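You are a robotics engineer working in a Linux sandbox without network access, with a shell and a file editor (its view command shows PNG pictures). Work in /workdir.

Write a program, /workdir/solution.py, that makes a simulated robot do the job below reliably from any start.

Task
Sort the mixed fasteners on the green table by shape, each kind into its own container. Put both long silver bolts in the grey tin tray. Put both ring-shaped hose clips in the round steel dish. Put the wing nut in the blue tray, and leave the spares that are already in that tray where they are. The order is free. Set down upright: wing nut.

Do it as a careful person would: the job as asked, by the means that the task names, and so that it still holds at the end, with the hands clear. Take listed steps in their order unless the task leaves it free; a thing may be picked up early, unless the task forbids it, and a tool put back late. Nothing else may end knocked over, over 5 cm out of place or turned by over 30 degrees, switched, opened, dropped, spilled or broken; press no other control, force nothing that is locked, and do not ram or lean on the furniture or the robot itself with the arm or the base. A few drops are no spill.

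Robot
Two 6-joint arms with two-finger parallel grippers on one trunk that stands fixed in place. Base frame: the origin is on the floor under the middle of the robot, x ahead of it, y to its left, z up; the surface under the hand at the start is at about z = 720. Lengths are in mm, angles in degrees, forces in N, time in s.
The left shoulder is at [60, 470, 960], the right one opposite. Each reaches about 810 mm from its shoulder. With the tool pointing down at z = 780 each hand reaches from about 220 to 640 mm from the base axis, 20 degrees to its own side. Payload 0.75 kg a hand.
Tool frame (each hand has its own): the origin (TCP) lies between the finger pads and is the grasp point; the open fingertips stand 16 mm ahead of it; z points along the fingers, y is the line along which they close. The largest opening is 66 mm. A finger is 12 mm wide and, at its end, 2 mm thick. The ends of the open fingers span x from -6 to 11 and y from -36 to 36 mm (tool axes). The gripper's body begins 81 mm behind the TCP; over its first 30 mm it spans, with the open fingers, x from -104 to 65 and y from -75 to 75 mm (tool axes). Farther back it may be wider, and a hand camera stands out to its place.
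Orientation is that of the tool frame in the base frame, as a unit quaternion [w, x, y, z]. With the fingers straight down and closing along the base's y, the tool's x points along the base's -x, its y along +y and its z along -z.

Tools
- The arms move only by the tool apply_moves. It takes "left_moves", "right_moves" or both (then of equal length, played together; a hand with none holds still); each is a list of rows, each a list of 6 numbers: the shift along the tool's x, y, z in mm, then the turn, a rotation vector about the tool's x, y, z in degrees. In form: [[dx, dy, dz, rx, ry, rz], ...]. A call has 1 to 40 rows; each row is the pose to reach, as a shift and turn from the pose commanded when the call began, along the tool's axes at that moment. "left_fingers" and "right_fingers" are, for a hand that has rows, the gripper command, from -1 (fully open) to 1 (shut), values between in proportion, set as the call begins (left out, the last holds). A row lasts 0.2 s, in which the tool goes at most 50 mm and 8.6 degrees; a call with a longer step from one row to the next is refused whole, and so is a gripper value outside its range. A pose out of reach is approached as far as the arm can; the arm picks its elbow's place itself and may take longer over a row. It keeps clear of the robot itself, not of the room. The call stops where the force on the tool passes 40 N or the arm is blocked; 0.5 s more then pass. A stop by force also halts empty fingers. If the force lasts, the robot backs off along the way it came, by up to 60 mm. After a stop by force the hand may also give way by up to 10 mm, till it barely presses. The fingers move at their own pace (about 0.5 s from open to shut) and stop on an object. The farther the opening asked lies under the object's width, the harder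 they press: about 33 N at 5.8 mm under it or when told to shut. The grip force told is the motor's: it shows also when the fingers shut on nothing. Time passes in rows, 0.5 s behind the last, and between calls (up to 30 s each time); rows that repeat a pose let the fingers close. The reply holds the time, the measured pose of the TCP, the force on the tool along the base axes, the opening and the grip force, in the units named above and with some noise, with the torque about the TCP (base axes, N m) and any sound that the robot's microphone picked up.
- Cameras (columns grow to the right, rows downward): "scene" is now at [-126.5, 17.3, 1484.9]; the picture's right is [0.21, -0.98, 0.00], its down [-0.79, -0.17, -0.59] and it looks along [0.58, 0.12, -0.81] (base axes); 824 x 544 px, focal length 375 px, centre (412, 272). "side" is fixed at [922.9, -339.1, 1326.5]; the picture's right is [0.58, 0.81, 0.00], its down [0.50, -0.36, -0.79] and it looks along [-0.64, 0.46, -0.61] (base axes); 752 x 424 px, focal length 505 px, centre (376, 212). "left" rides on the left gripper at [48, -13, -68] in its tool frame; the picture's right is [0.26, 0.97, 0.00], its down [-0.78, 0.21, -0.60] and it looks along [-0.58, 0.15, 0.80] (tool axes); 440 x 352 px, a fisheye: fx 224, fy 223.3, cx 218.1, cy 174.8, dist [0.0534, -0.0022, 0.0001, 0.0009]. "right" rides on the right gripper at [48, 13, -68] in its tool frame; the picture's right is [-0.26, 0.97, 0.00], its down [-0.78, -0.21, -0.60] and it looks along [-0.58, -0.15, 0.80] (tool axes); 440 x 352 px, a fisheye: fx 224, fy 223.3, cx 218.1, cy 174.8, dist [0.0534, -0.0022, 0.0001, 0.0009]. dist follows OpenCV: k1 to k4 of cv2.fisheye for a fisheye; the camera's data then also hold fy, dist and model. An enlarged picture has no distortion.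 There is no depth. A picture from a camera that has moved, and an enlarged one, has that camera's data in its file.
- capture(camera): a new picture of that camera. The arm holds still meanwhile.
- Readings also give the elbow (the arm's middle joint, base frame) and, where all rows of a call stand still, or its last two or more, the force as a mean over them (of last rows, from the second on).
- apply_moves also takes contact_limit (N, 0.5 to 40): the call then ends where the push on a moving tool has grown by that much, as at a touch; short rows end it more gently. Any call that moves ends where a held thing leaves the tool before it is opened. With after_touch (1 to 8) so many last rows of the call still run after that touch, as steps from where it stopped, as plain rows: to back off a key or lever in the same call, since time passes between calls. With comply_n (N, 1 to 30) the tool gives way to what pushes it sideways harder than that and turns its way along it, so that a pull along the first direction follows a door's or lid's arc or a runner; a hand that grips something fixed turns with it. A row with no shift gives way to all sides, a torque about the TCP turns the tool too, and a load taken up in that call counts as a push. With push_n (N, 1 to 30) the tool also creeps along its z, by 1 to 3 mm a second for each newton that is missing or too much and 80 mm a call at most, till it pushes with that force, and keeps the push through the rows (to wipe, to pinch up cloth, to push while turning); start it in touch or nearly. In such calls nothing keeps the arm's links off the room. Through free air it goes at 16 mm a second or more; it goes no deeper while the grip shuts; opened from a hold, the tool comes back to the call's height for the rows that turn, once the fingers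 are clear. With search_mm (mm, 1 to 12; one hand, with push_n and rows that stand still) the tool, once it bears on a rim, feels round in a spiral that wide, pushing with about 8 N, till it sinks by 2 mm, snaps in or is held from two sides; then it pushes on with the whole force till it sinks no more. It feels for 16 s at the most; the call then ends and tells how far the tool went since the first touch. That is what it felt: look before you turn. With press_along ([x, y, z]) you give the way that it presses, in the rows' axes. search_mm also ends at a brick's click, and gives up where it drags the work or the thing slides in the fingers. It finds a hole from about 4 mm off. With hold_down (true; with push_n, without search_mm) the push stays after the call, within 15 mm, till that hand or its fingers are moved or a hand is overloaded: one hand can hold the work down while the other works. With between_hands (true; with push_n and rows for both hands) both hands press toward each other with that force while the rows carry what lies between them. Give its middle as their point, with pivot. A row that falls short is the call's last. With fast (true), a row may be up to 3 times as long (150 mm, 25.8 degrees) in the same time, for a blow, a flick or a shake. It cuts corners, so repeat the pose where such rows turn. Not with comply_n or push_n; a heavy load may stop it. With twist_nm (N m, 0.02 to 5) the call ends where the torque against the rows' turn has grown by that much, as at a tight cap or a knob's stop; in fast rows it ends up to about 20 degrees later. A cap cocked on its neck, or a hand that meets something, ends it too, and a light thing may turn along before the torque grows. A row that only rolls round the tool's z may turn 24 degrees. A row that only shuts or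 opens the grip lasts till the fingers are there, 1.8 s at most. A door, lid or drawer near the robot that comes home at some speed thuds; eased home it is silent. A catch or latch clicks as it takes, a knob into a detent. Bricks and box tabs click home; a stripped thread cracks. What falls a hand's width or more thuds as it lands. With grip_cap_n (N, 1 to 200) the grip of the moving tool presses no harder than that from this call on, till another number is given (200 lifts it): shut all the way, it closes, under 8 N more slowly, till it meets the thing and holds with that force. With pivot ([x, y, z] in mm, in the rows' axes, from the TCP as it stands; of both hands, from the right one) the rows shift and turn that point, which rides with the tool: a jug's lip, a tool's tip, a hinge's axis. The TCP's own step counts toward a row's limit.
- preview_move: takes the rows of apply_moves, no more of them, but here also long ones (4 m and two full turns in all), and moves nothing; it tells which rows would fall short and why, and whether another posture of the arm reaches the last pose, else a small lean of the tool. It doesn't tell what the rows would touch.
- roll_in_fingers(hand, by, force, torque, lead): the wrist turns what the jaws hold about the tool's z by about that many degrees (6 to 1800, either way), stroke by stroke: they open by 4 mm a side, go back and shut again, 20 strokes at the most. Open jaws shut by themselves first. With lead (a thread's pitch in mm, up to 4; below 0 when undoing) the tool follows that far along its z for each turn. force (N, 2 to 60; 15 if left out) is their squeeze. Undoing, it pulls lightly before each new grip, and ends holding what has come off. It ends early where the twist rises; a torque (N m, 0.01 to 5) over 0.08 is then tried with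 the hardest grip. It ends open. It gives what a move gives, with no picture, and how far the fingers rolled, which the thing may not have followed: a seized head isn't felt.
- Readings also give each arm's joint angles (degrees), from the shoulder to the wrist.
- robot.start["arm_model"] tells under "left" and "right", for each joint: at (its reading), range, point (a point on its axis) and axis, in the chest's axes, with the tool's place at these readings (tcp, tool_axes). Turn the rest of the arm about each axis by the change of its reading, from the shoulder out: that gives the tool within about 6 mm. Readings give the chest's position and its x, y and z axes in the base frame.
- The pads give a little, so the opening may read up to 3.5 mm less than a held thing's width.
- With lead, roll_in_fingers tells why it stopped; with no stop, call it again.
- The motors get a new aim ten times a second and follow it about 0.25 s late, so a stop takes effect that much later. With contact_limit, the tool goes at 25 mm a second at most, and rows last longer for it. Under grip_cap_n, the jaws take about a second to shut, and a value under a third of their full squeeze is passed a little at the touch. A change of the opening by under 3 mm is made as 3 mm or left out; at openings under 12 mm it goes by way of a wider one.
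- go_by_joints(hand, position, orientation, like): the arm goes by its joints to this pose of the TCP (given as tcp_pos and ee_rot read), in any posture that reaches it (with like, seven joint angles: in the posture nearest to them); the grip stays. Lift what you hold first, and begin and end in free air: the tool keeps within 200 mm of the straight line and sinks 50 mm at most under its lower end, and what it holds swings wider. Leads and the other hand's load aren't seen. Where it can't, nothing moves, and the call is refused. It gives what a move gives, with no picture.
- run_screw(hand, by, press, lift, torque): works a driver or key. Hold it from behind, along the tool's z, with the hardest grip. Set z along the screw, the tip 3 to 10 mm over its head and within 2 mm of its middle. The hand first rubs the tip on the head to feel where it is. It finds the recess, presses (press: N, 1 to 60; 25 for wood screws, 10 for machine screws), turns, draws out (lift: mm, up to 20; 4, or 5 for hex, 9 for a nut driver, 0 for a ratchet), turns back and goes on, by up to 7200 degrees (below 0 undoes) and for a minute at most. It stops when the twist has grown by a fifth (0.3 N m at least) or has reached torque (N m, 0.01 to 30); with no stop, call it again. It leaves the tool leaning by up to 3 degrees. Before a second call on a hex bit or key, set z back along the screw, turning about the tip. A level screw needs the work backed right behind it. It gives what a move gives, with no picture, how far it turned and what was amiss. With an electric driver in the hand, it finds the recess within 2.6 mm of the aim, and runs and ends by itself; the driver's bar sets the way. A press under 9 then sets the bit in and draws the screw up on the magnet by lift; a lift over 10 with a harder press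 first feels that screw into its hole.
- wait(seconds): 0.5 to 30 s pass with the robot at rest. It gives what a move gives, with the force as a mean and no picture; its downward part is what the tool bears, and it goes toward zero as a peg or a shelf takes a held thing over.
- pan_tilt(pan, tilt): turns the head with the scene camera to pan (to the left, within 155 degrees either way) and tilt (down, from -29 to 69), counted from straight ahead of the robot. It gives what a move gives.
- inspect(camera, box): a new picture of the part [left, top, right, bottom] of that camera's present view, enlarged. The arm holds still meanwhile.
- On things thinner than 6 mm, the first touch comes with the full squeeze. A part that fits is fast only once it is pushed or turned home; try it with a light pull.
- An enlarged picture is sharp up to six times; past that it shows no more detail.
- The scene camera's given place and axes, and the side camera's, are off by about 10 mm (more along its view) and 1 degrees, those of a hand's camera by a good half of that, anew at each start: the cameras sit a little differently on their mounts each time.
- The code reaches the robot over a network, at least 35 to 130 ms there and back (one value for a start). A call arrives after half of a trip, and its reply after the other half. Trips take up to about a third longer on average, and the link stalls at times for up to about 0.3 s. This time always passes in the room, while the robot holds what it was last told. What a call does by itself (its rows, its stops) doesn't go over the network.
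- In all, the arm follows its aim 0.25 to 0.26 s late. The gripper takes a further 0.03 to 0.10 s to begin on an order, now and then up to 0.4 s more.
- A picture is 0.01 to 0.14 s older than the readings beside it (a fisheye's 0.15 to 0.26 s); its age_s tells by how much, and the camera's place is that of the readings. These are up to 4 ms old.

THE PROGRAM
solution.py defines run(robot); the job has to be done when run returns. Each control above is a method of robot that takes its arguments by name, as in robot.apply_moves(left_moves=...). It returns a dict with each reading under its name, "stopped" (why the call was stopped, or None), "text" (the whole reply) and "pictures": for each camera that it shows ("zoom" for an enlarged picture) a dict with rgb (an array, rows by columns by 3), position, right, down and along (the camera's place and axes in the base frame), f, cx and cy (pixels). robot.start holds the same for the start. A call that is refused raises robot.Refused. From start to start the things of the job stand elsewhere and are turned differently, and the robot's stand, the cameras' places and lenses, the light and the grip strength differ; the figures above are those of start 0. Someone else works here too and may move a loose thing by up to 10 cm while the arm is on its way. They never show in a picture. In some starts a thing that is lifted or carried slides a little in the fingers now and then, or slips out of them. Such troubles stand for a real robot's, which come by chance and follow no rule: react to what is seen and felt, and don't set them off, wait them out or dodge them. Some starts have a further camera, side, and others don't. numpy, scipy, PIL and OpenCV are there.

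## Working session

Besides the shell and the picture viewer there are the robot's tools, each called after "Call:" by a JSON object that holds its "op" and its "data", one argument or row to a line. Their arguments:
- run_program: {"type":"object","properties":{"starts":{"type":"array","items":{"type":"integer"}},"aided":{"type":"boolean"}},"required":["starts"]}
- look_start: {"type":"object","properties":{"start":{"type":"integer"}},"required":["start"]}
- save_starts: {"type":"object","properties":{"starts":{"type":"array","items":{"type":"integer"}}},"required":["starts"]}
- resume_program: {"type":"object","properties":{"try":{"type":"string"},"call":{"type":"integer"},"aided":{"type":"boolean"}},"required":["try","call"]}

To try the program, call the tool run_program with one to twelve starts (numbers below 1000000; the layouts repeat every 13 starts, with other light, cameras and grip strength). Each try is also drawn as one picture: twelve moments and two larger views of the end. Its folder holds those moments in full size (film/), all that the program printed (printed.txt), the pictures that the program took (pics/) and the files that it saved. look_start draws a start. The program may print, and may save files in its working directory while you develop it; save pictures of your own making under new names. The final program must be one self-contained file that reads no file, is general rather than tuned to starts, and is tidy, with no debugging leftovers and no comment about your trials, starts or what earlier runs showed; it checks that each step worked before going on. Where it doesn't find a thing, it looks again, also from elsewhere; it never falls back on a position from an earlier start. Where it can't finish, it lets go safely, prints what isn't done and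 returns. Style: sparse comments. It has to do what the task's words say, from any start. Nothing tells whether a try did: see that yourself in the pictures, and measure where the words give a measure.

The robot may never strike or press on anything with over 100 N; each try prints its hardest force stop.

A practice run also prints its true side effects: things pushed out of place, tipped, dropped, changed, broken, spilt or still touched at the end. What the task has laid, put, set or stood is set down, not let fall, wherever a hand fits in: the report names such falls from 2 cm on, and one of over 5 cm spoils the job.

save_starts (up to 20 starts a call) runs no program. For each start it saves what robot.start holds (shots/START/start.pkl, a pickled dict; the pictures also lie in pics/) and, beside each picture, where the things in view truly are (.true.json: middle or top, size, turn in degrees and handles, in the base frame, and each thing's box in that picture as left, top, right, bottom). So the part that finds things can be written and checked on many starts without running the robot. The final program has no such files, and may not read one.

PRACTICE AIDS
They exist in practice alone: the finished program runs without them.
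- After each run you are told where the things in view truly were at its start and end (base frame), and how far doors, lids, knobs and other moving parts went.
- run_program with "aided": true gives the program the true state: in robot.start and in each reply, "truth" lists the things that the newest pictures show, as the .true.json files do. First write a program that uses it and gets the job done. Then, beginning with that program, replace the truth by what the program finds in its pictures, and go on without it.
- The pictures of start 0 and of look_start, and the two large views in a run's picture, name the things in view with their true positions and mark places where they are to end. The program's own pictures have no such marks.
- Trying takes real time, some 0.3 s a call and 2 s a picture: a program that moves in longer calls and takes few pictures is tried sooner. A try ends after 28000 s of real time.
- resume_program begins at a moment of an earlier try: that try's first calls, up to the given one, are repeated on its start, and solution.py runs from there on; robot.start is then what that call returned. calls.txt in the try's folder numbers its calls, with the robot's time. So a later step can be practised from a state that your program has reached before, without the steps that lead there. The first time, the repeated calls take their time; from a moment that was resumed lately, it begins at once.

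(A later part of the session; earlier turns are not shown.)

View /workdir/v/a.png

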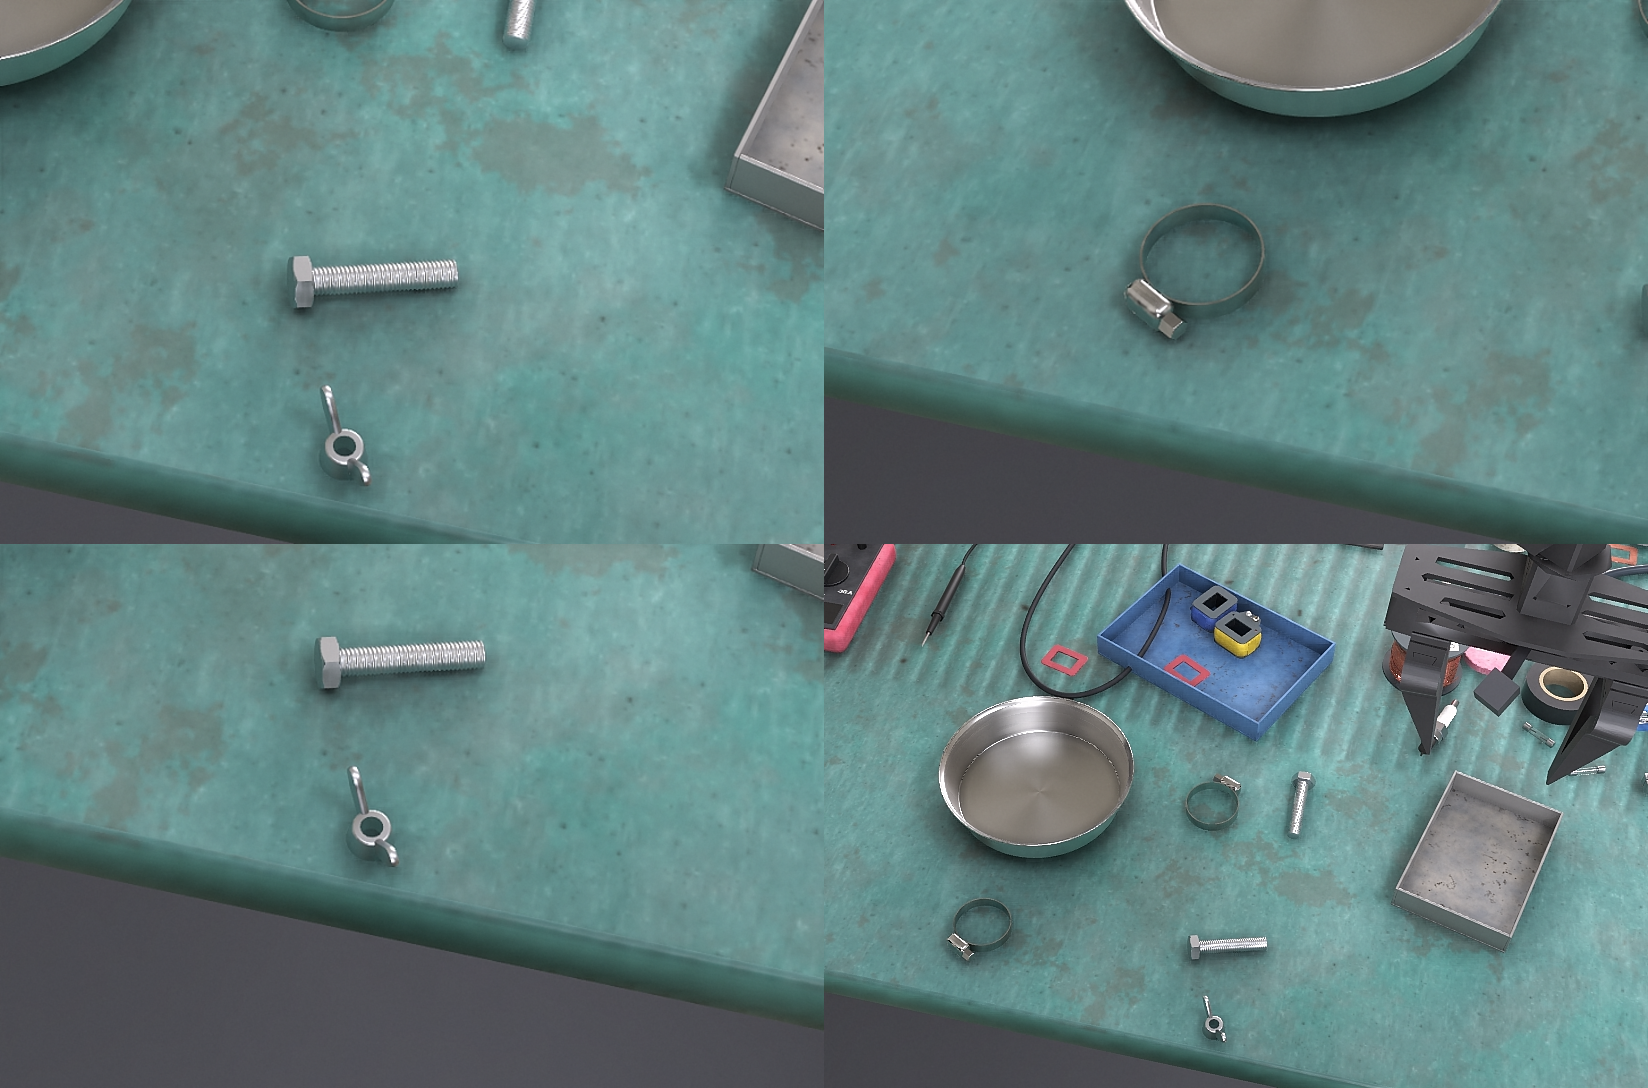

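View /workdir/v/b.png

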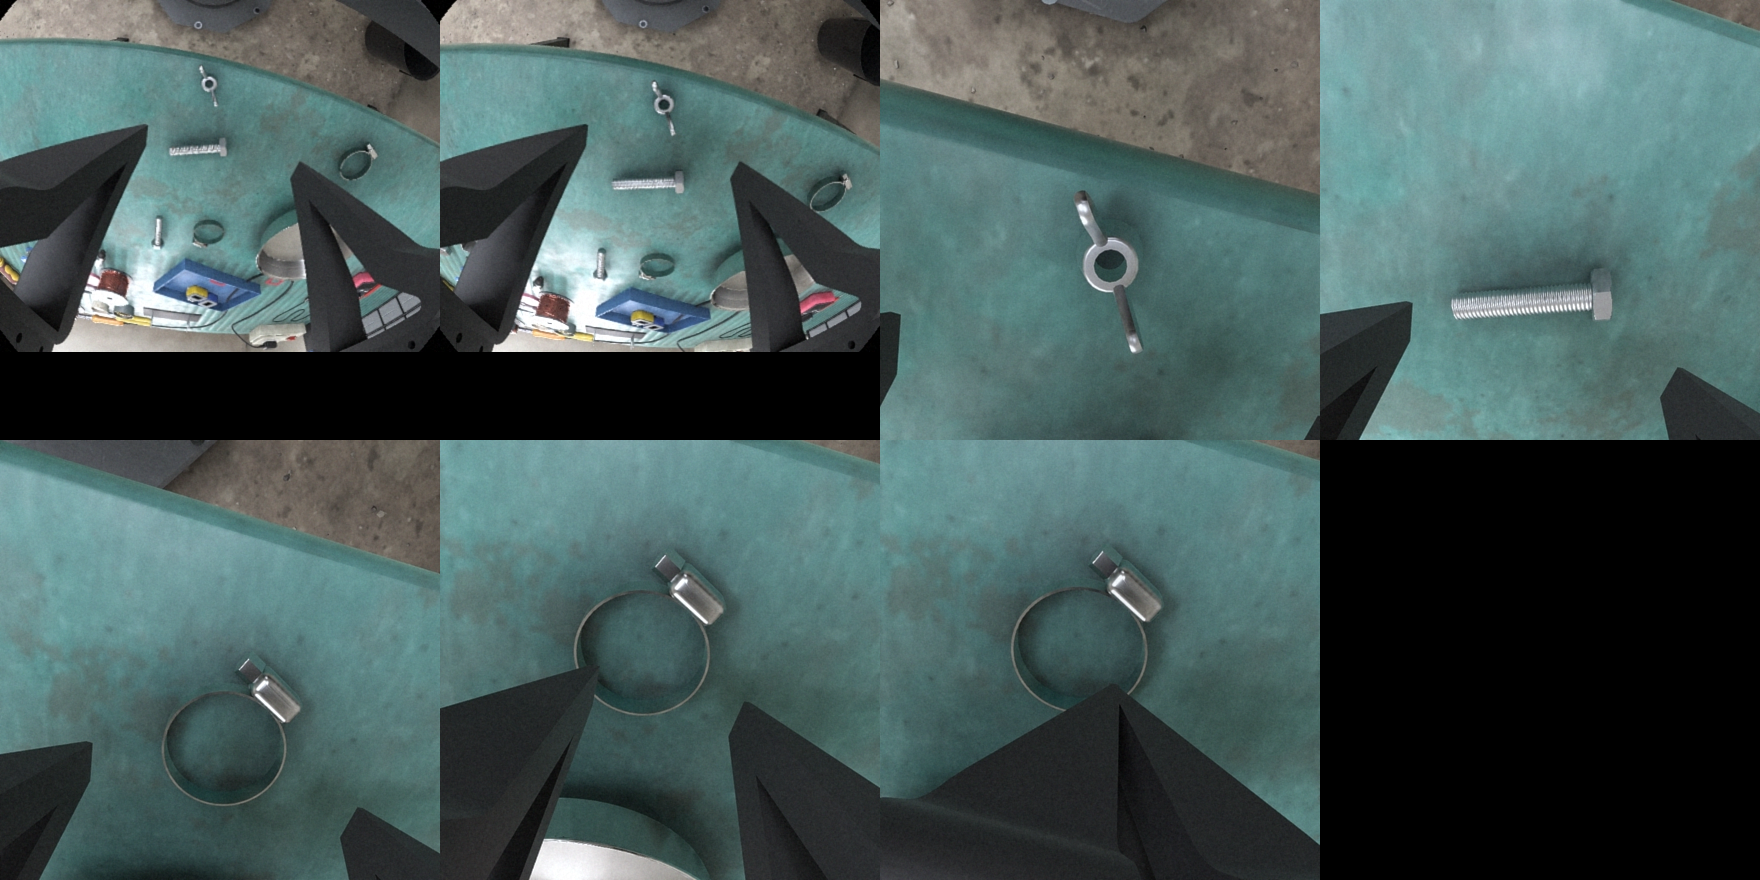

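```bash
cd /workdir; mkdir -p src; cat > src/x_base.py <<'E'
import numpy as np, pickle, time, cv2
from scipy.spatial.transform import Rotation as Rot
def R_of(q): return Rot.from_quat([q[1],q[2],q[3],q[0]]).as_matrix()
def pose(R,p):
    T=np.eye(4);T[:3,:3]=R;T[:3,3]=p;return T
def rot(axis,deg): return Rot.from_rotvec(np.asarray(axis,float)*np.radians(deg)).as_matrix()
def tool_R(az,tilt=0,side=0):
    return rot([0,0,1],az)@rot([1,0,0],side)@rot([0,1,0],-tilt)@np.diag([-1.,1,-1])
J=[0,1,3,4,5,6]
class Kin:
    def __init__(s,start,side):
        m=start['arm_model'][side]; c=np.array(start['chest position'])
        s.at=np.array(m['at'])[J]; s.rng=np.array(m['range'])[J]; s.pt=np.array(m['point'])[J]+c; s.ax=np.array(m['axis'])[J]
        s.ax/=np.linalg.norm(s.ax,axis=1)[:,None]
        s.T0=pose(Rot.from_matrix(np.array(m['tool_axes']).T).as_matrix(),np.array(m['tcp'])+c)
    def fk(s,q,jac=False):
        T=np.eye(4);P=[];A=[]
        for j in range(6):
            P.append(T[:3,:3]@s.pt[j]+T[:3,3]);A.append(T[:3,:3]@s.ax[j])
            R=rot(s.ax[j],q[j]-s.at[j]);T=T@pose(R,s.pt[j]-R@s.pt[j])
        T=T@s.T0
        if not jac: return T
        A=np.array(A);P=np.array(P)
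        return T,np.vstack([np.cross(A,T[:3,3]-P).T*np.pi/180,A.T])
    def ik(s,T,q):
        q=np.array(q,float)
        for i in range(60):
            F,Jm=s.fk(q,True)
            e=np.r_[T[:3,3]-F[:3,3],Rot.from_matrix(T[:3,:3]@F[:3,:3].T).as_rotvec(degrees=True)]
            if np.abs(e).max()<1e-3:break
            d=np.linalg.solve(Jm.T@Jm+1e-4*np.eye(6),Jm.T@e); q+=d*min(1,15/np.abs(d).max())
        return q
def read(r,side): return pose(R_of(r[side+'_ee_rot']),r[side+'_tcp_pos'])
def proj(c,p):
    d=np.atleast_2d(p)-c['position']; z=d@c['along']
    return np.c_[c['cx']+c['f']*(d@c['right'])/z, c['cy']+c['f']*(d@c['down'])/z]
class X:
    def __init__(s,robot):
        s.robot=robot;s.log=[('start',None,robot.start)];s.cmd={k:read(robot.start,k) for k in('left','right')};s.last=robot.start
    def go(s,side,T,hold=0,step=40,**kw):
        D=np.linalg.inv(s.cmd[side])@T; d=D[:3,3]; rv=Rot.from_matrix(D[:3,:3]).as_rotvec(degrees=True)
        n=int(max(np.linalg.norm(d)/step,np.linalg.norm(rv)/8))+1
        rows=[list(map(float,np.r_[d,rv]*(i+1)/n)) for i in range(n)]
        rows+=[rows[-1]]*hold
        if 'fingers' in kw: kw[side+'_fingers']=kw.pop('fingers')
        r=s.robot.apply_moves(**{side+'_moves':rows},**kw); s.cmd[side]=T.copy(); s.last=r
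        s.log.append(('move',(side,T.copy(),kw),r))
        if r['stopped'] or 'short' in r['text']: print('STOP',r['stopped'],[l for l in r['text'].split('\n') if 'short' in l])
        return r
    def cap(s,cam,box=None,tag=None):
        r=s.robot.capture(camera=cam) if box is None else s.robot.inspect(camera=cam,box=[int(b) for b in box])
        s.log.append(('pic',(cam,box,tag),r)); return list(r['pictures'].values())[0]
    def park(s):
        for side,g in(('left',1),('right',-1)): s.go(side,pose(tool_R(-g*10),[300,g*430,1020]))
    def tiles(s):
        s.log.append(('pan',None,s.robot.pan_tilt(pan=0,tilt=54)))
        c=s.cap('scene',tag='wide')
        for x in(340,620):
            for y in(-300,0,300):
                uv=proj(c,[[x+a,y+b,720] for a in(-150,150) for b in(-160,160)])
                s.cap('scene',[*uv.min(0),*uv.max(0)],tag='tile')
    def save(s): pickle.dump(s.log,open('log.pkl','wb'))
E
cat src/x_base.py > solution.py; cat >> solution.py <<'E'
def run(robot):
    x=X(robot); x.park(); x.tiles()
    for side,g in(('left',1),('right',-1)):
        for (px,py,pz,az,t) in [(330,200,900,-30,0),(330,60,900,-60,0),(330,60,820,-60,0),(330,60,800,20,0),(450,100,820,-40,0),(450,100,820,-120,0),(560,90,850,-38,30),(380,100,850,30,25)]:
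            x.go(side,pose(tool_R(g*az,t),[px,g*py,pz]),hold=1)
            x.cap(side,tag='raw'); x.cap(side,[90,0,350,200],tag='zoom')
        x.go(side,pose(tool_R(-g*10),[350,g*150,900]))
        for w in(0,1,-1):
            x.go(side,x.cmd[side],hold=3,fingers=w); x.cap(side,[120,90,320,200],tag='fing%d'%w)
        x.go(side,pose(tool_R(-g*10),[300,g*430,1020]))
    x.save()
E
```

```text
(no output)
```

Call:
{"op": "run_program", "data": {
  "starts": [1,3,5],
  "aided": true
}}

```text
start 1: the program ran to its end; ended at 65 s after 74 calls; force stops 0; side effects: none; picture: runs/003_start1/film.png
truly, at the start (base frame, mm): bolt middle [359.0, -246.0, 729.0], turned -166.0 degrees; tin scrap tray middle [463.0, -186.0, 731.0], turned -86.0 degrees; bolt middle [367.0, -151.0, 729.0], turned -76.0 degrees; hose clip middle [277.0, -7.0, 726.0], turned -46.0 degrees; steel parts dish middle [346.0, 198.0, 741.0], turned 170.0 degrees; hose clip middle [354.0, 40.0, 726.0], turned -84.0 degrees; wing nut middle [406.0, -30.0, 730.0], turned -117.0 degrees; blue spares tray middle [605.0, 27.0, 731.0], turned -86.0 degrees; clear glass fuse middle [565.0, -290.0, 723.0], turned 110.0 degrees; blown glass fuse middle [595.0, -250.0, 723.0], turned 55.0 degrees; spark plug middle [582.0, -168.0, 728.0], turned 160.0 degrees; insulating tape middle [645.0, -265.0, 729.0], turned 90.0 degrees; pliers middle [582.0, -418.0, 728.0], turned 102.0 degrees; solder reel middle [650.0, -330.0, 733.0], turned 120.0 degrees; copper wire reel middle [653.0, -147.0, 744.0], turned 100.0 degrees; flux pot lid middle [685.0, -205.0, 723.0], turned 90.0 degrees
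truly, at the end (base frame, mm): bolt middle [359.0, -246.0, 729.0], turned -166.0 degrees; tin scrap tray middle [463.0, -186.0, 731.0], turned -86.0 degrees; bolt middle [367.0, -151.0, 729.0], turned -76.0 degrees; hose clip middle [277.0, -7.0, 726.0], turned -46.0 degrees; steel parts dish middle [359.0, 252.0, 741.0], turned 171.0 degrees; hose clip middle [354.0, 40.0, 726.0], turned -84.0 degrees; wing nut middle [406.0, -30.0, 730.0], turned -117.0 degrees; blue spares tray middle [605.0, 27.0, 731.0], turned -86.0 degrees; pliers middle [582.0, -418.0, 728.0], turned 102.0 degrees; multimeter dial middle [618.0, 385.0, 751.0], turned to -0.0 degrees (shut -48.0, open 48.0); clear glass fuse middle [565.0, -290.0, 723.0], turned 110.0 degrees; pink multimeter middle [615.0, 385.0, 738.0], turned 90.0 degrees; top left parts cabinet drawer middle [574.0, 761.0, 968.0], slid to 0.0 (shut 0.0, open 125.0); second left parts cabinet drawer middle [574.0, 761.0, 895.0], slid to 0.0 (shut 0.0, open 125.0)
truly, parts that move: multimeter dial turns from -48 (shut) to 48 (open) degrees: -0 at the start, -0 to -0 on the way, -0 at the end; top left parts cabinet drawer slides from 0 (shut) to 125 (open) mm: 0 at the start, 0 to 0 on the way, 0 at the end; second left parts cabinet drawer slides from 0 (shut) to 125 (open) mm: 0 at the start, 0 to 0 on the way, 0 at the end

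start 3: the program ran to its end; ended at 66 s after 74 calls; force stops 0; side effects: none; picture: runs/003_start3/film.png
truly, at the start (base frame, mm): bolt middle [268.0, -183.0, 729.0], turned -136.0 degrees; tin scrap tray middle [429.0, -291.0, 731.0], turned 92.0 degrees; bolt middle [397.0, -50.0, 729.0], turned -20.0 degrees; hose clip middle [300.0, 161.0, 726.0], turned 141.0 degrees; steel parts dish middle [435.0, 169.0, 741.0], turned 167.0 degrees; hose clip middle [280.0, 1.0, 726.0], turned 13.0 degrees; wing nut middle [234.0, -110.0, 730.0], turned -5.0 degrees; blue spares tray middle [601.0, -17.0, 731.0], turned 11.0 degrees; spark plug middle [532.0, -167.0, 728.0], turned 160.0 degrees; clear glass fuse middle [515.0, -290.0, 723.0], turned 110.0 degrees; blown glass fuse middle [545.0, -250.0, 723.0], turned 55.0 degrees; blue spare coil middle [541.0, 0.0, 733.0], turned 19.0 degrees; copper wire reel middle [603.0, -147.0, 744.0], turned 100.0 degrees; insulating tape middle [595.0, -265.0, 729.0], turned 90.0 degrees; yellow spare coil middle [594.0, 11.0, 733.0], turned 5.0 degrees; solder reel middle [600.0, -330.0, 733.0], turned 120.0 degrees
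truly, at the end (base frame, mm): bolt middle [268.0, -183.0, 729.0], turned -136.0 degrees; tin scrap tray middle [429.0, -291.0, 731.0], turned 92.0 degrees; bolt middle [397.0, -50.0, 729.0], turned -20.0 degrees; hose clip middle [300.0, 161.0, 726.0], turned 141.0 degrees; steel parts dish middle [435.0, 169.0, 741.0], turned 167.0 degrees; hose clip middle [280.0, 1.0, 726.0], turned 13.0 degrees; wing nut middle [234.0, -110.0, 730.0], turned -5.0 degrees; blue spares tray middle [601.0, -17.0, 731.0], turned 11.0 degrees; pliers middle [532.0, -417.0, 728.0], turned 102.0 degrees; multimeter dial middle [568.0, 385.0, 751.0], turned to -0.0 degrees (shut -48.0, open 48.0); clear glass fuse middle [515.0, -290.0, 723.0], turned 110.0 degrees; pink multimeter middle [565.0, 385.0, 738.0], turned 90.0 degrees; top left parts cabinet drawer middle [524.0, 761.0, 968.0], slid to 0.0 (shut 0.0, open 125.0); red test probe middle [575.0, 490.0, 725.0], turned -180.0 degrees; second left parts cabinet drawer middle [524.0, 761.0, 895.0], slid to 0.0 (shut 0.0, open 125.0); blown glass fuse middle [545.0, -250.0, 723.0], turned 55.0 degrees
truly, parts that move: multimeter dial turns from -48 (shut) to 48 (open) degrees: -0 at the start, -0 to -0 on the way, -0 at the end; top left parts cabinet drawer slides from 0 (shut) to 125 (open) mm: 0 at the start, 0 to 0 on the way, 0 at the end; second left parts cabinet drawer slides from 0 (shut) to 125 (open) mm: 0 at the start, 0 to 0 on the way, 0 at the end

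start 5: the program ran to its end; ended at 64 s after 74 calls; force stops 0; side effects: none; picture: runs/003_start5/film.png
truly, at the start (base frame, mm): bolt middle [219.0, -11.0, 729.0], turned 92.0 degrees; tin scrap tray middle [339.0, -226.0, 731.0], turned 138.0 degrees; bolt middle [439.0, -32.0, 729.0], turned -32.0 degrees; hose clip middle [318.0, 101.0, 726.0], turned -93.0 degrees; steel parts dish middle [385.0, 259.0, 741.0], turned -6.0 degrees; hose clip middle [409.0, 132.0, 726.0], turned -104.0 degrees; wing nut middle [341.0, -38.0, 730.0], turned 34.0 degrees; blue spares tray middle [580.0, 72.0, 732.0], turned -120.0 degrees; spare fibre washer middle [558.0, 95.0, 724.0], turned -127.0 degrees; black test probe middle [575.0, 335.0, 725.0], turned -180.0 degrees; yellow spare coil middle [605.0, 59.0, 734.0], turned -126.0 degrees; blue spare coil middle [633.0, 106.0, 734.0], turned -112.0 degrees; spark plug middle [532.0, -118.0, 728.0], turned 160.0 degrees; multimeter dial middle [568.0, 435.0, 751.0], turned to -0.0 degrees (shut -48.0, open 48.0); clear glass fuse middle [515.0, -240.0, 723.0], turned 110.0 degrees; pink multimeter middle [565.0, 435.0, 738.0], turned 90.0 degrees
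truly, at the end (base frame, mm): bolt middle [219.0, -11.0, 729.0], turned 92.0 degrees; tin scrap tray middle [339.0, -226.0, 731.0], turned 138.0 degrees; bolt middle [439.0, -32.0, 729.0], turned -32.0 degrees; hose clip middle [318.0, 101.0, 726.0], turned -93.0 degrees; steel parts dish middle [385.0, 259.0, 741.0], turned -6.0 degrees; hose clip middle [409.0, 132.0, 726.0], turned -104.0 degrees; wing nut middle [341.0, -38.0, 730.0], turned 34.0 degrees; blue spares tray middle [580.0, 72.0, 732.0], turned -120.0 degrees; multimeter dial middle [568.0, 435.0, 751.0], turned to -0.0 degrees (shut -48.0, open 48.0); pliers middle [532.0, -368.0, 728.0], turned 102.0 degrees; pink multimeter middle [565.0, 435.0, 738.0], turned 90.0 degrees; clear glass fuse middle [515.0, -240.0, 723.0], turned 110.0 degrees; black test probe middle [575.0, 335.0, 725.0], turned -180.0 degrees; red test probe middle [575.0, 540.0, 725.0], turned 180.0 degrees; solder reel middle [600.0, -280.0, 733.0], turned 120.0 degrees; top left parts cabinet drawer middle [524.0, 811.0, 968.0], slid to 0.0 (shut 0.0, open 125.0)
truly, parts that move: multimeter dial turns from -48 (shut) to 48 (open) degrees: -0 at the start, -0 to -0 on the way, -0 at the end; top left parts cabinet drawer slides from 0 (shut) to 125 (open) mm: 0 at the start, 0 to 0 on the way, 0 at the end
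```

```bash
cd /workdir; ls runs; du -sh runs; df -h . | tail -1
```

```text
002_start0
003_start1
003_start3
003_start5
176M	runs
/dev/vda        252G  1.7G   80G   3% /
```

```bash
cd /workdir; cat > /tmp/an1.py <<'E'
import sys;sys.path.insert(0,'src')
from x_base import *
np.set_printoptions(precision=1,suppress=True,linewidth=200)
for st in(1,3):
    log=pickle.load(open(f'runs/003_start{st}/log.pkl','rb'))
    S=log[0][2]
    for side in('left','right')[:1 if st==3 else 2]:
        K=Kin(S,side); qp=np.array(S[side+'_joint angles'])[J]
        print(st,side)
        for kind,a,r in log:
            if kind=='move' and a[0]==side:
                q=np.array(r[side+'_joint angles'])[J]; T=read(r,side)
                F=K.fk(q); qc=K.ik(a[1],q); qr=K.ik(T,q)
                print('fkerr',F[:3,3]-T[:3,3],'dp',T[:3,3]-a[1][:3,3],'dq',qr-qc,'mv',np.round(qc-qp),'F',r.get(side+'_mean force',r[side+'_wrist_force'])); qp=qc
E
python3 /tmp/an1.py
```

```text
1 left
fkerr [-0.  -0.2 -0.3] dp [ 3.3 -1.6 -2. ] dq [-0.5  0.9 -0.3  0.9 -0.4 -0.6] mv [-45. -50.  56.  -0.  -7. -55.] F [12.2, -3.5, 3.3]
fkerr [ 0.   0.1 -0.1] dp [-0.9  1.5  3.5] dq [-0.2 -0.9  0.6  0.4 -0.2 -0.2] mv [ 36.  33. -12.   0. -20.  16.] F [-8.8, 8.4, 0.3]
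fkerr [-0.1 -0.  -0.2] dp [0.  1.9 4.3] dq [-0.1 -0.9  0.6  0.1 -0.2  0.3] mv [ 12.  19. -30.  -0.  11. -18.] F [-11.2, 17.5, -2.2]
fkerr [ 0.  -0.8  0.1] dp [ 2.8 -3.4  8.9] dq [-0.1 -0.7 -0.6 -0.   0.3  0.2] mv [  0.   6.   5.  -0. -12.   0.] F [3.9, -3.1, 5.1]
fkerr [-0.1 -0.2 -0.4] dp [ 2.8 -3.6  9.4] dq [-0.  -0.8 -0.5 -0.   0.2 -0.6] mv [-0.  2.  1.  0. -3. 80.] F [0.0, -2.8, 4.9]
fkerr [-0.3  0.2 -0.5] dp [-1.2 -1.4  4.7] dq [ 0.1 -0.5  0.   0.2  0.3  0.2] mv [-13.   7. -18.  -0.  11. -73.] F [-19.1, 17.1, 0.6]
fkerr [-0.5 -0.3 -0.7] dp [-0.4 -1.6  4.5] dq [ 0.1 -0.5  0.   0.3  0.1 -0.1] mv [  0.  -0.   0.  -0.  -0. -80.] F [-10.2, 7.9, 2.4]
fkerr [-0.6 -0.3 -1. ] dp [ -5.    1.7 -16.5] dq [-0.   1.2  0.4  0.8  0.1 -0.4] mv [ -6.  -2.   4.   1. -31.  75.] F [2.7, -2.5, -5.1]
fkerr [ 0.  -0.  -0.3] dp [ -0.1   2.8 -11.8] dq [-0.   1.3  0.2 -0.5 -0.4  0.2] mv [ 22. -10.  16. -29.  26. 104.] F [5.4, -7.0, -7.3]
fkerr [ 0.3 -0.3  0.1] dp [ 0.8 -2.2 -8.9] dq [ 0.1  1.5 -0.4 -0.  -0.4  0.4] mv [-11. -14.  10.  28.   2. -64.] F [9.9, -12.6, -3.3]
fkerr [-0.3 -0.6  0.1] dp [ 0.4 -1.7 -8.6] dq [ 0.   1.3 -0.3  0.2 -0.4  0.1] mv [ 0.  0. -0. -0.  0.  0.] F [10.99, -12.74, -4.07]
fkerr [-0.5 -0.1 -0.6] dp [ 0.3 -1.3 -8.4] dq [ 0.   1.3 -0.4  0.1 -0.2  0.1] mv [-0.  0.  0.  0. -0. -0.] F [10.25, -11.75, -4.1]
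fkerr [ 0.  -0.6  0.2] dp [-0.8 -0.7 -7.7] dq [ 0.   1.1 -0.2  0.2 -0.1  0.1] mv [ 0.  0. -0. -0.  0.  0.] F [8.58, -9.71, -3.86]
fkerr [ 0.1 -0.1 -0.2] dp [ 2.  -1.8 -2.9] dq [-0.2  0.6  0.1  0.7 -0.6 -0.3] mv [-38. -41.  25.  -0.  16. -38.] F [10.5, -1.3, 1.9]
1 right
fkerr [-0.  -0.1 -0.5] dp [ 3.7  2.7 -1. ] dq [ 0.2  0.7 -0.4  0.3 -0.5  0.1] mv [-16. -37.  30.   0.   6. -26.] F [12.4, 2.6, 3.6]
fkerr [-0.3 -0.2 -0.2] dp [-1.1 -4.   2.9] dq [-0.2 -0.8  0.5 -0.2  0.4 -0. ] mv [ 36.  33. -12.   0. -20.  15.] F [-10.1, -11.4, -0.2]
fkerr [-0.   0.2 -0.4] dp [ 1.  -2.8  1.9] dq [-0.  -0.6  0.7 -0.6 -0.3  0.4] mv [ 12.  19. -31.  -0.  11. -18.] F [-11.5, -18.2, -2.7]
fkerr [-0.1 -0.1 -0.5] dp [3.7 1.7 7.2] dq [-0.  -0.6 -0.4 -0.6  0.2  0.5] mv [  0.   6.   5.  -0. -12.   0.] F [1.5, 5.1, 6.3]
fkerr [ 0.1 -0.2 -0.1] dp [4.2 1.8 6.1] dq [ 0.  -0.3 -0.8 -0.9  0.5  0. ] mv [-0.  2.  1.  0. -3. 80.] F [2.6, 1.3, 5.2]
fkerr [-0.   0.8  0.3] dp [ 0.6 -1.5  3. ] dq [-0.  -0.5  0.3 -0.3  0.1  0.3] mv [-13.   7. -18.  -0.  11. -73.] F [-18.6, -16.3, 1.4]
fkerr [-0.2 -0.  -0.3] dp [ 2.1 -0.7  2.7] dq [-0.  -0.2 -0.2 -0.6  0.1  0.3] mv [  0.  -0.   0.  -0.  -0. -80.] F [0.3, 1.0, 3.4]
fkerr [ 0.2 -0.1  0.3] dp [ -3.8  -2.9 -17.4] dq [-0.   1.5 -0.1 -0.   0.7 -0.4] mv [ -6.  -2.   4.   1. -31.  75.] F [-1.0, -0.4, -5.0]
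fkerr [-0.4  0.2  0.1] dp [  2.2  -2.6 -12.8] dq [-0.1  1.8 -0.2 -0.9 -0.2 -0. ] mv [ 22. -10.  16. -29.  26. 104.] F [8.4, 12.7, -7.4]
fkerr [ 0.  -0.2 -0.3] dp [ 1.7  1.  -9. ] dq [ 0.3  1.4 -0.3 -0.9 -0.4  0.6] mv [-11. -14.  10.  28.   2. -64.] F [12.2, 13.9, -3.3]
fkerr [-0.1 -0.3  0.1] dp [ 0.6  0.  -8.6] dq [ 0.2  1.4 -0.4 -0.6  0.1  0.2] mv [ 0.  0. -0. -0.  0.  0.] F [6.65, 8.19, -4.55]
fkerr [-0.3 -0.5 -0.5] dp [ 0.7 -0.1 -8.5] dq [ 0.1  1.4 -0.4 -0.5  0.   0.1] mv [-0. -0.  0.  0. -0.  0.] F [9.79, 11.94, -2.39]
fkerr [-0.5  0.1  0.1] dp [ 0.8 -0.3 -8.4] dq [ 0.1  1.3 -0.3 -0.4 -0.1 -0.1] mv [ 0.  0. -0. -0.  0.  0.] F [9.91, 12.09, -2.27]
fkerr [ 0.2  0.  -0.2] dp [ 2.5  0.7 -1. ] dq [-0.1  0.5 -0.2  0.2 -0.3 -0.3] mv [-38. -41.  25.  -0.  16. -38.] F [11.0, 1.8, 2.0]
3 left
fkerr [-0.3 -0.  -0.3] dp [ 1.8 -1.5 -2.6] dq [-0.3  0.9 -0.2  0.7 -0.  -0.4] mv [-42. -37.  44.  -0.  -8. -52.] F [13.4, -2.0, 5.7]
fkerr [ 0.2  0.4 -0.6] dp [-1.4  3.7  2.2] dq [-0.4 -0.8  0.7  0.3  0.1 -0.4] mv [ 36.  33. -12.   0. -20.  16.] F [-7.2, 8.2, 0.5]
fkerr [-0.  -0.2 -0.3] dp [1.1 2.2 2.5] dq [-0.2 -0.5  0.3 -0.1  0.1  0.3] mv [ 12.  19. -31.  -0.  11. -18.] F [-11.6, 18.1, -3.3]
fkerr [-0.1 -0.6  0. ] dp [ 3.7 -2.3  7.3] dq [-0.2 -0.4 -0.8 -0.1  0.5  0.1] mv [  0.   6.   5.  -0. -12.  -0.] F [4.2, -4.8, 5.7]
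fkerr [0.1 0.2 0.1] dp [ 2.5 -2.3  6.8] dq [-0.  -0.5 -0.6 -0.2  0.5 -0. ] mv [-0.  2.  1.  0. -3. 80.] F [2.9, -4.0, 5.9]
fkerr [-0.  -0.   0.2] dp [-2.1 -1.1  2.7] dq [ 0.2 -0.5  0.4  0.1 -0.1  0.2] mv [-13.   7. -18.  -0.  11. -73.] F [-5.4, 4.2, 2.9]
fkerr [-0.2 -0.1 -0.6] dp [ 0.  -1.8  2.2] dq [ 0.1 -0.1 -0.3  0.2  0.2  0.2] mv [ -0.  -0.   0.  -0.  -0. -80.] F [-7.5, 6.5, 0.1]
fkerr [ 0.2 -0.1 -0.1] dp [ -6.3   1.1 -17.6] dq [ 0.1  1.4  0.2  0.8  0.5 -0.7] mv [ -6.  -2.   4.   1. -31.  75.] F [0.8, -1.1, -4.4]
fkerr [ 0.  -0.3 -0. ] dp [  1.1   1.8 -11. ] dq [-0.2  1.4 -0.1 -0.1 -0.4 -0.3] mv [ 22. -10.  16. -29.  26. 104.] F [9.5, -13.9, -6.5]
fkerr [-0.1 -0.2  0.5] dp [ 1.2 -2.3 -8.5] dq [ 0.1  1.3 -0.3  0.1 -0.6  0. ] mv [-11. -14.  10.  28.   2. -64.] F [11.0, -14.2, -3.6]
fkerr [ 0.1 -0.3 -0. ] dp [ 0.3 -1.7 -7.7] dq [-0.1  1.2 -0.3  0.4 -0.3 -0.2] mv [ 0.  0. -0. -0.  0.  0.] F [10.53, -13.41, -3.37]
fkerr [0.7 0.3 0. ] dp [ 0.2 -1.3 -7.5] dq [-0.   1.2 -0.3  0.3 -0.2 -0.2] mv [-0.  0. -0.  0.  0. -0.] F [10.98, -12.67, -3.18]
fkerr [ 0.2  0.1 -0.1] dp [ 0.3 -0.7 -7.8] dq [-0.1  1.1 -0.2  0.3 -0.3 -0.2] mv [ 0. -0.  0. -0. -0.  0.] F [11.89, -13.67, -1.8]
fkerr [0.2 0.2 0.1] dp [ 2.4 -1.9 -2.6] dq [-0.2  0.6 -0.   0.7 -0.6 -0.6] mv [-38. -41.  25.  -0.  16. -38.] F [10.0, -1.4, 0.6]
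```

```bash
cd /workdir; cat > src/x_vis.py <<'E'
from x_base import *
class Cam:
    def __init__(s,p):
        s.rgb=p['rgb']; s.R=Rot.from_matrix(np.c_[p['right'],p['down'],p['along']]).as_matrix(); s.p=np.array(p['position'],float)
        s.f=np.array([p['f'],p.get('fy',p['f'])]); s.c=np.array([p['cx'],p['cy']]); s.k=p['dist'] if p.get('model')=='fisheye' else None
    def proj(s,P,R=None,p=None):
        d=(np.asarray(P,float)-(s.p if p is None else p))@(s.R if R is None else R)
        if s.k is None: return s.c+s.f*d[...,:2]/np.maximum(d[...,2:],1e-6)
        r=np.maximum(np.hypot(d[...,0],d[...,1]),1e-9); t=np.arctan2(r,d[...,2]);t2=t*t
        td=t*(1+t2*(s.k[0]+t2*(s.k[1]+t2*(s.k[2]+t2*s.k[3]))))
        return s.c+s.f*d[...,:2]*(td/r)[...,None]
    def ortho(s,x0,y0,nx,ny,res,z,img=None):
        X,Y=np.meshgrid(x0+res*np.arange(nx),y0+res*np.arange(ny),indexing='ij')
        uv=(s.proj(np.dstack([X,Y,np.full_like(X,z)]))-.5).astype(np.float32)
        img=s.rgb if img is None else img
        h,w=img.shape[:2]
        ok=(uv[...,0]>1)&(uv[...,0]<w-2)&(uv[...,1]>1)&(uv[...,1]<h-2)
        return cv2.remap(img,uv[...,0],uv[...,1],cv2.INTER_LINEAR),ok
def mosaic(log,z=720,res=.6):
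    x0,y0,nx,ny=150,-480,int(650/res),int(960/res)
    M=np.zeros((nx,ny,3),np.float32);W=np.zeros((nx,ny),np.float32)
    for k,a,r in log:
        if k=='pic' and a[2]=='tile':
            c=Cam(r['pictures']['zoom']); im,ok=c.ortho(x0,y0,nx,ny,res,z)
            w=cv2.distanceTransform(ok.astype(np.uint8),cv2.DIST_L2,3)**2
            M+=im*w[...,None];W+=w
    return (M/np.maximum(W,1e-6)[...,None]).astype(np.uint8),(x0,y0,res)
E
cat > /tmp/an2.py <<'E'
import sys;sys.path.insert(0,'src')
from x_vis import *
log=pickle.load(open(f'runs/003_start3/log.pkl','rb'))
print([r['text'] for k,a,r in log if k=='pic' and a[2]=='tile'])
M,g=mosaic(log); cv2.imwrite('v/a.png',M[::-1,::-1,::-1])
E
python3 /tmp/an2.py
```

```text
['5.55 times; it has an f, cx and cy of its own', '5.55 times; it has an f, cx and cy of its own', '5.55 times; it has an f, cx and cy of its own', '6.92 times; it has an f, cx and cy of its own', '7.42 times; it has an f, cx and cy of its own', '6.92 times; it has an f, cx and cy of its own']
```

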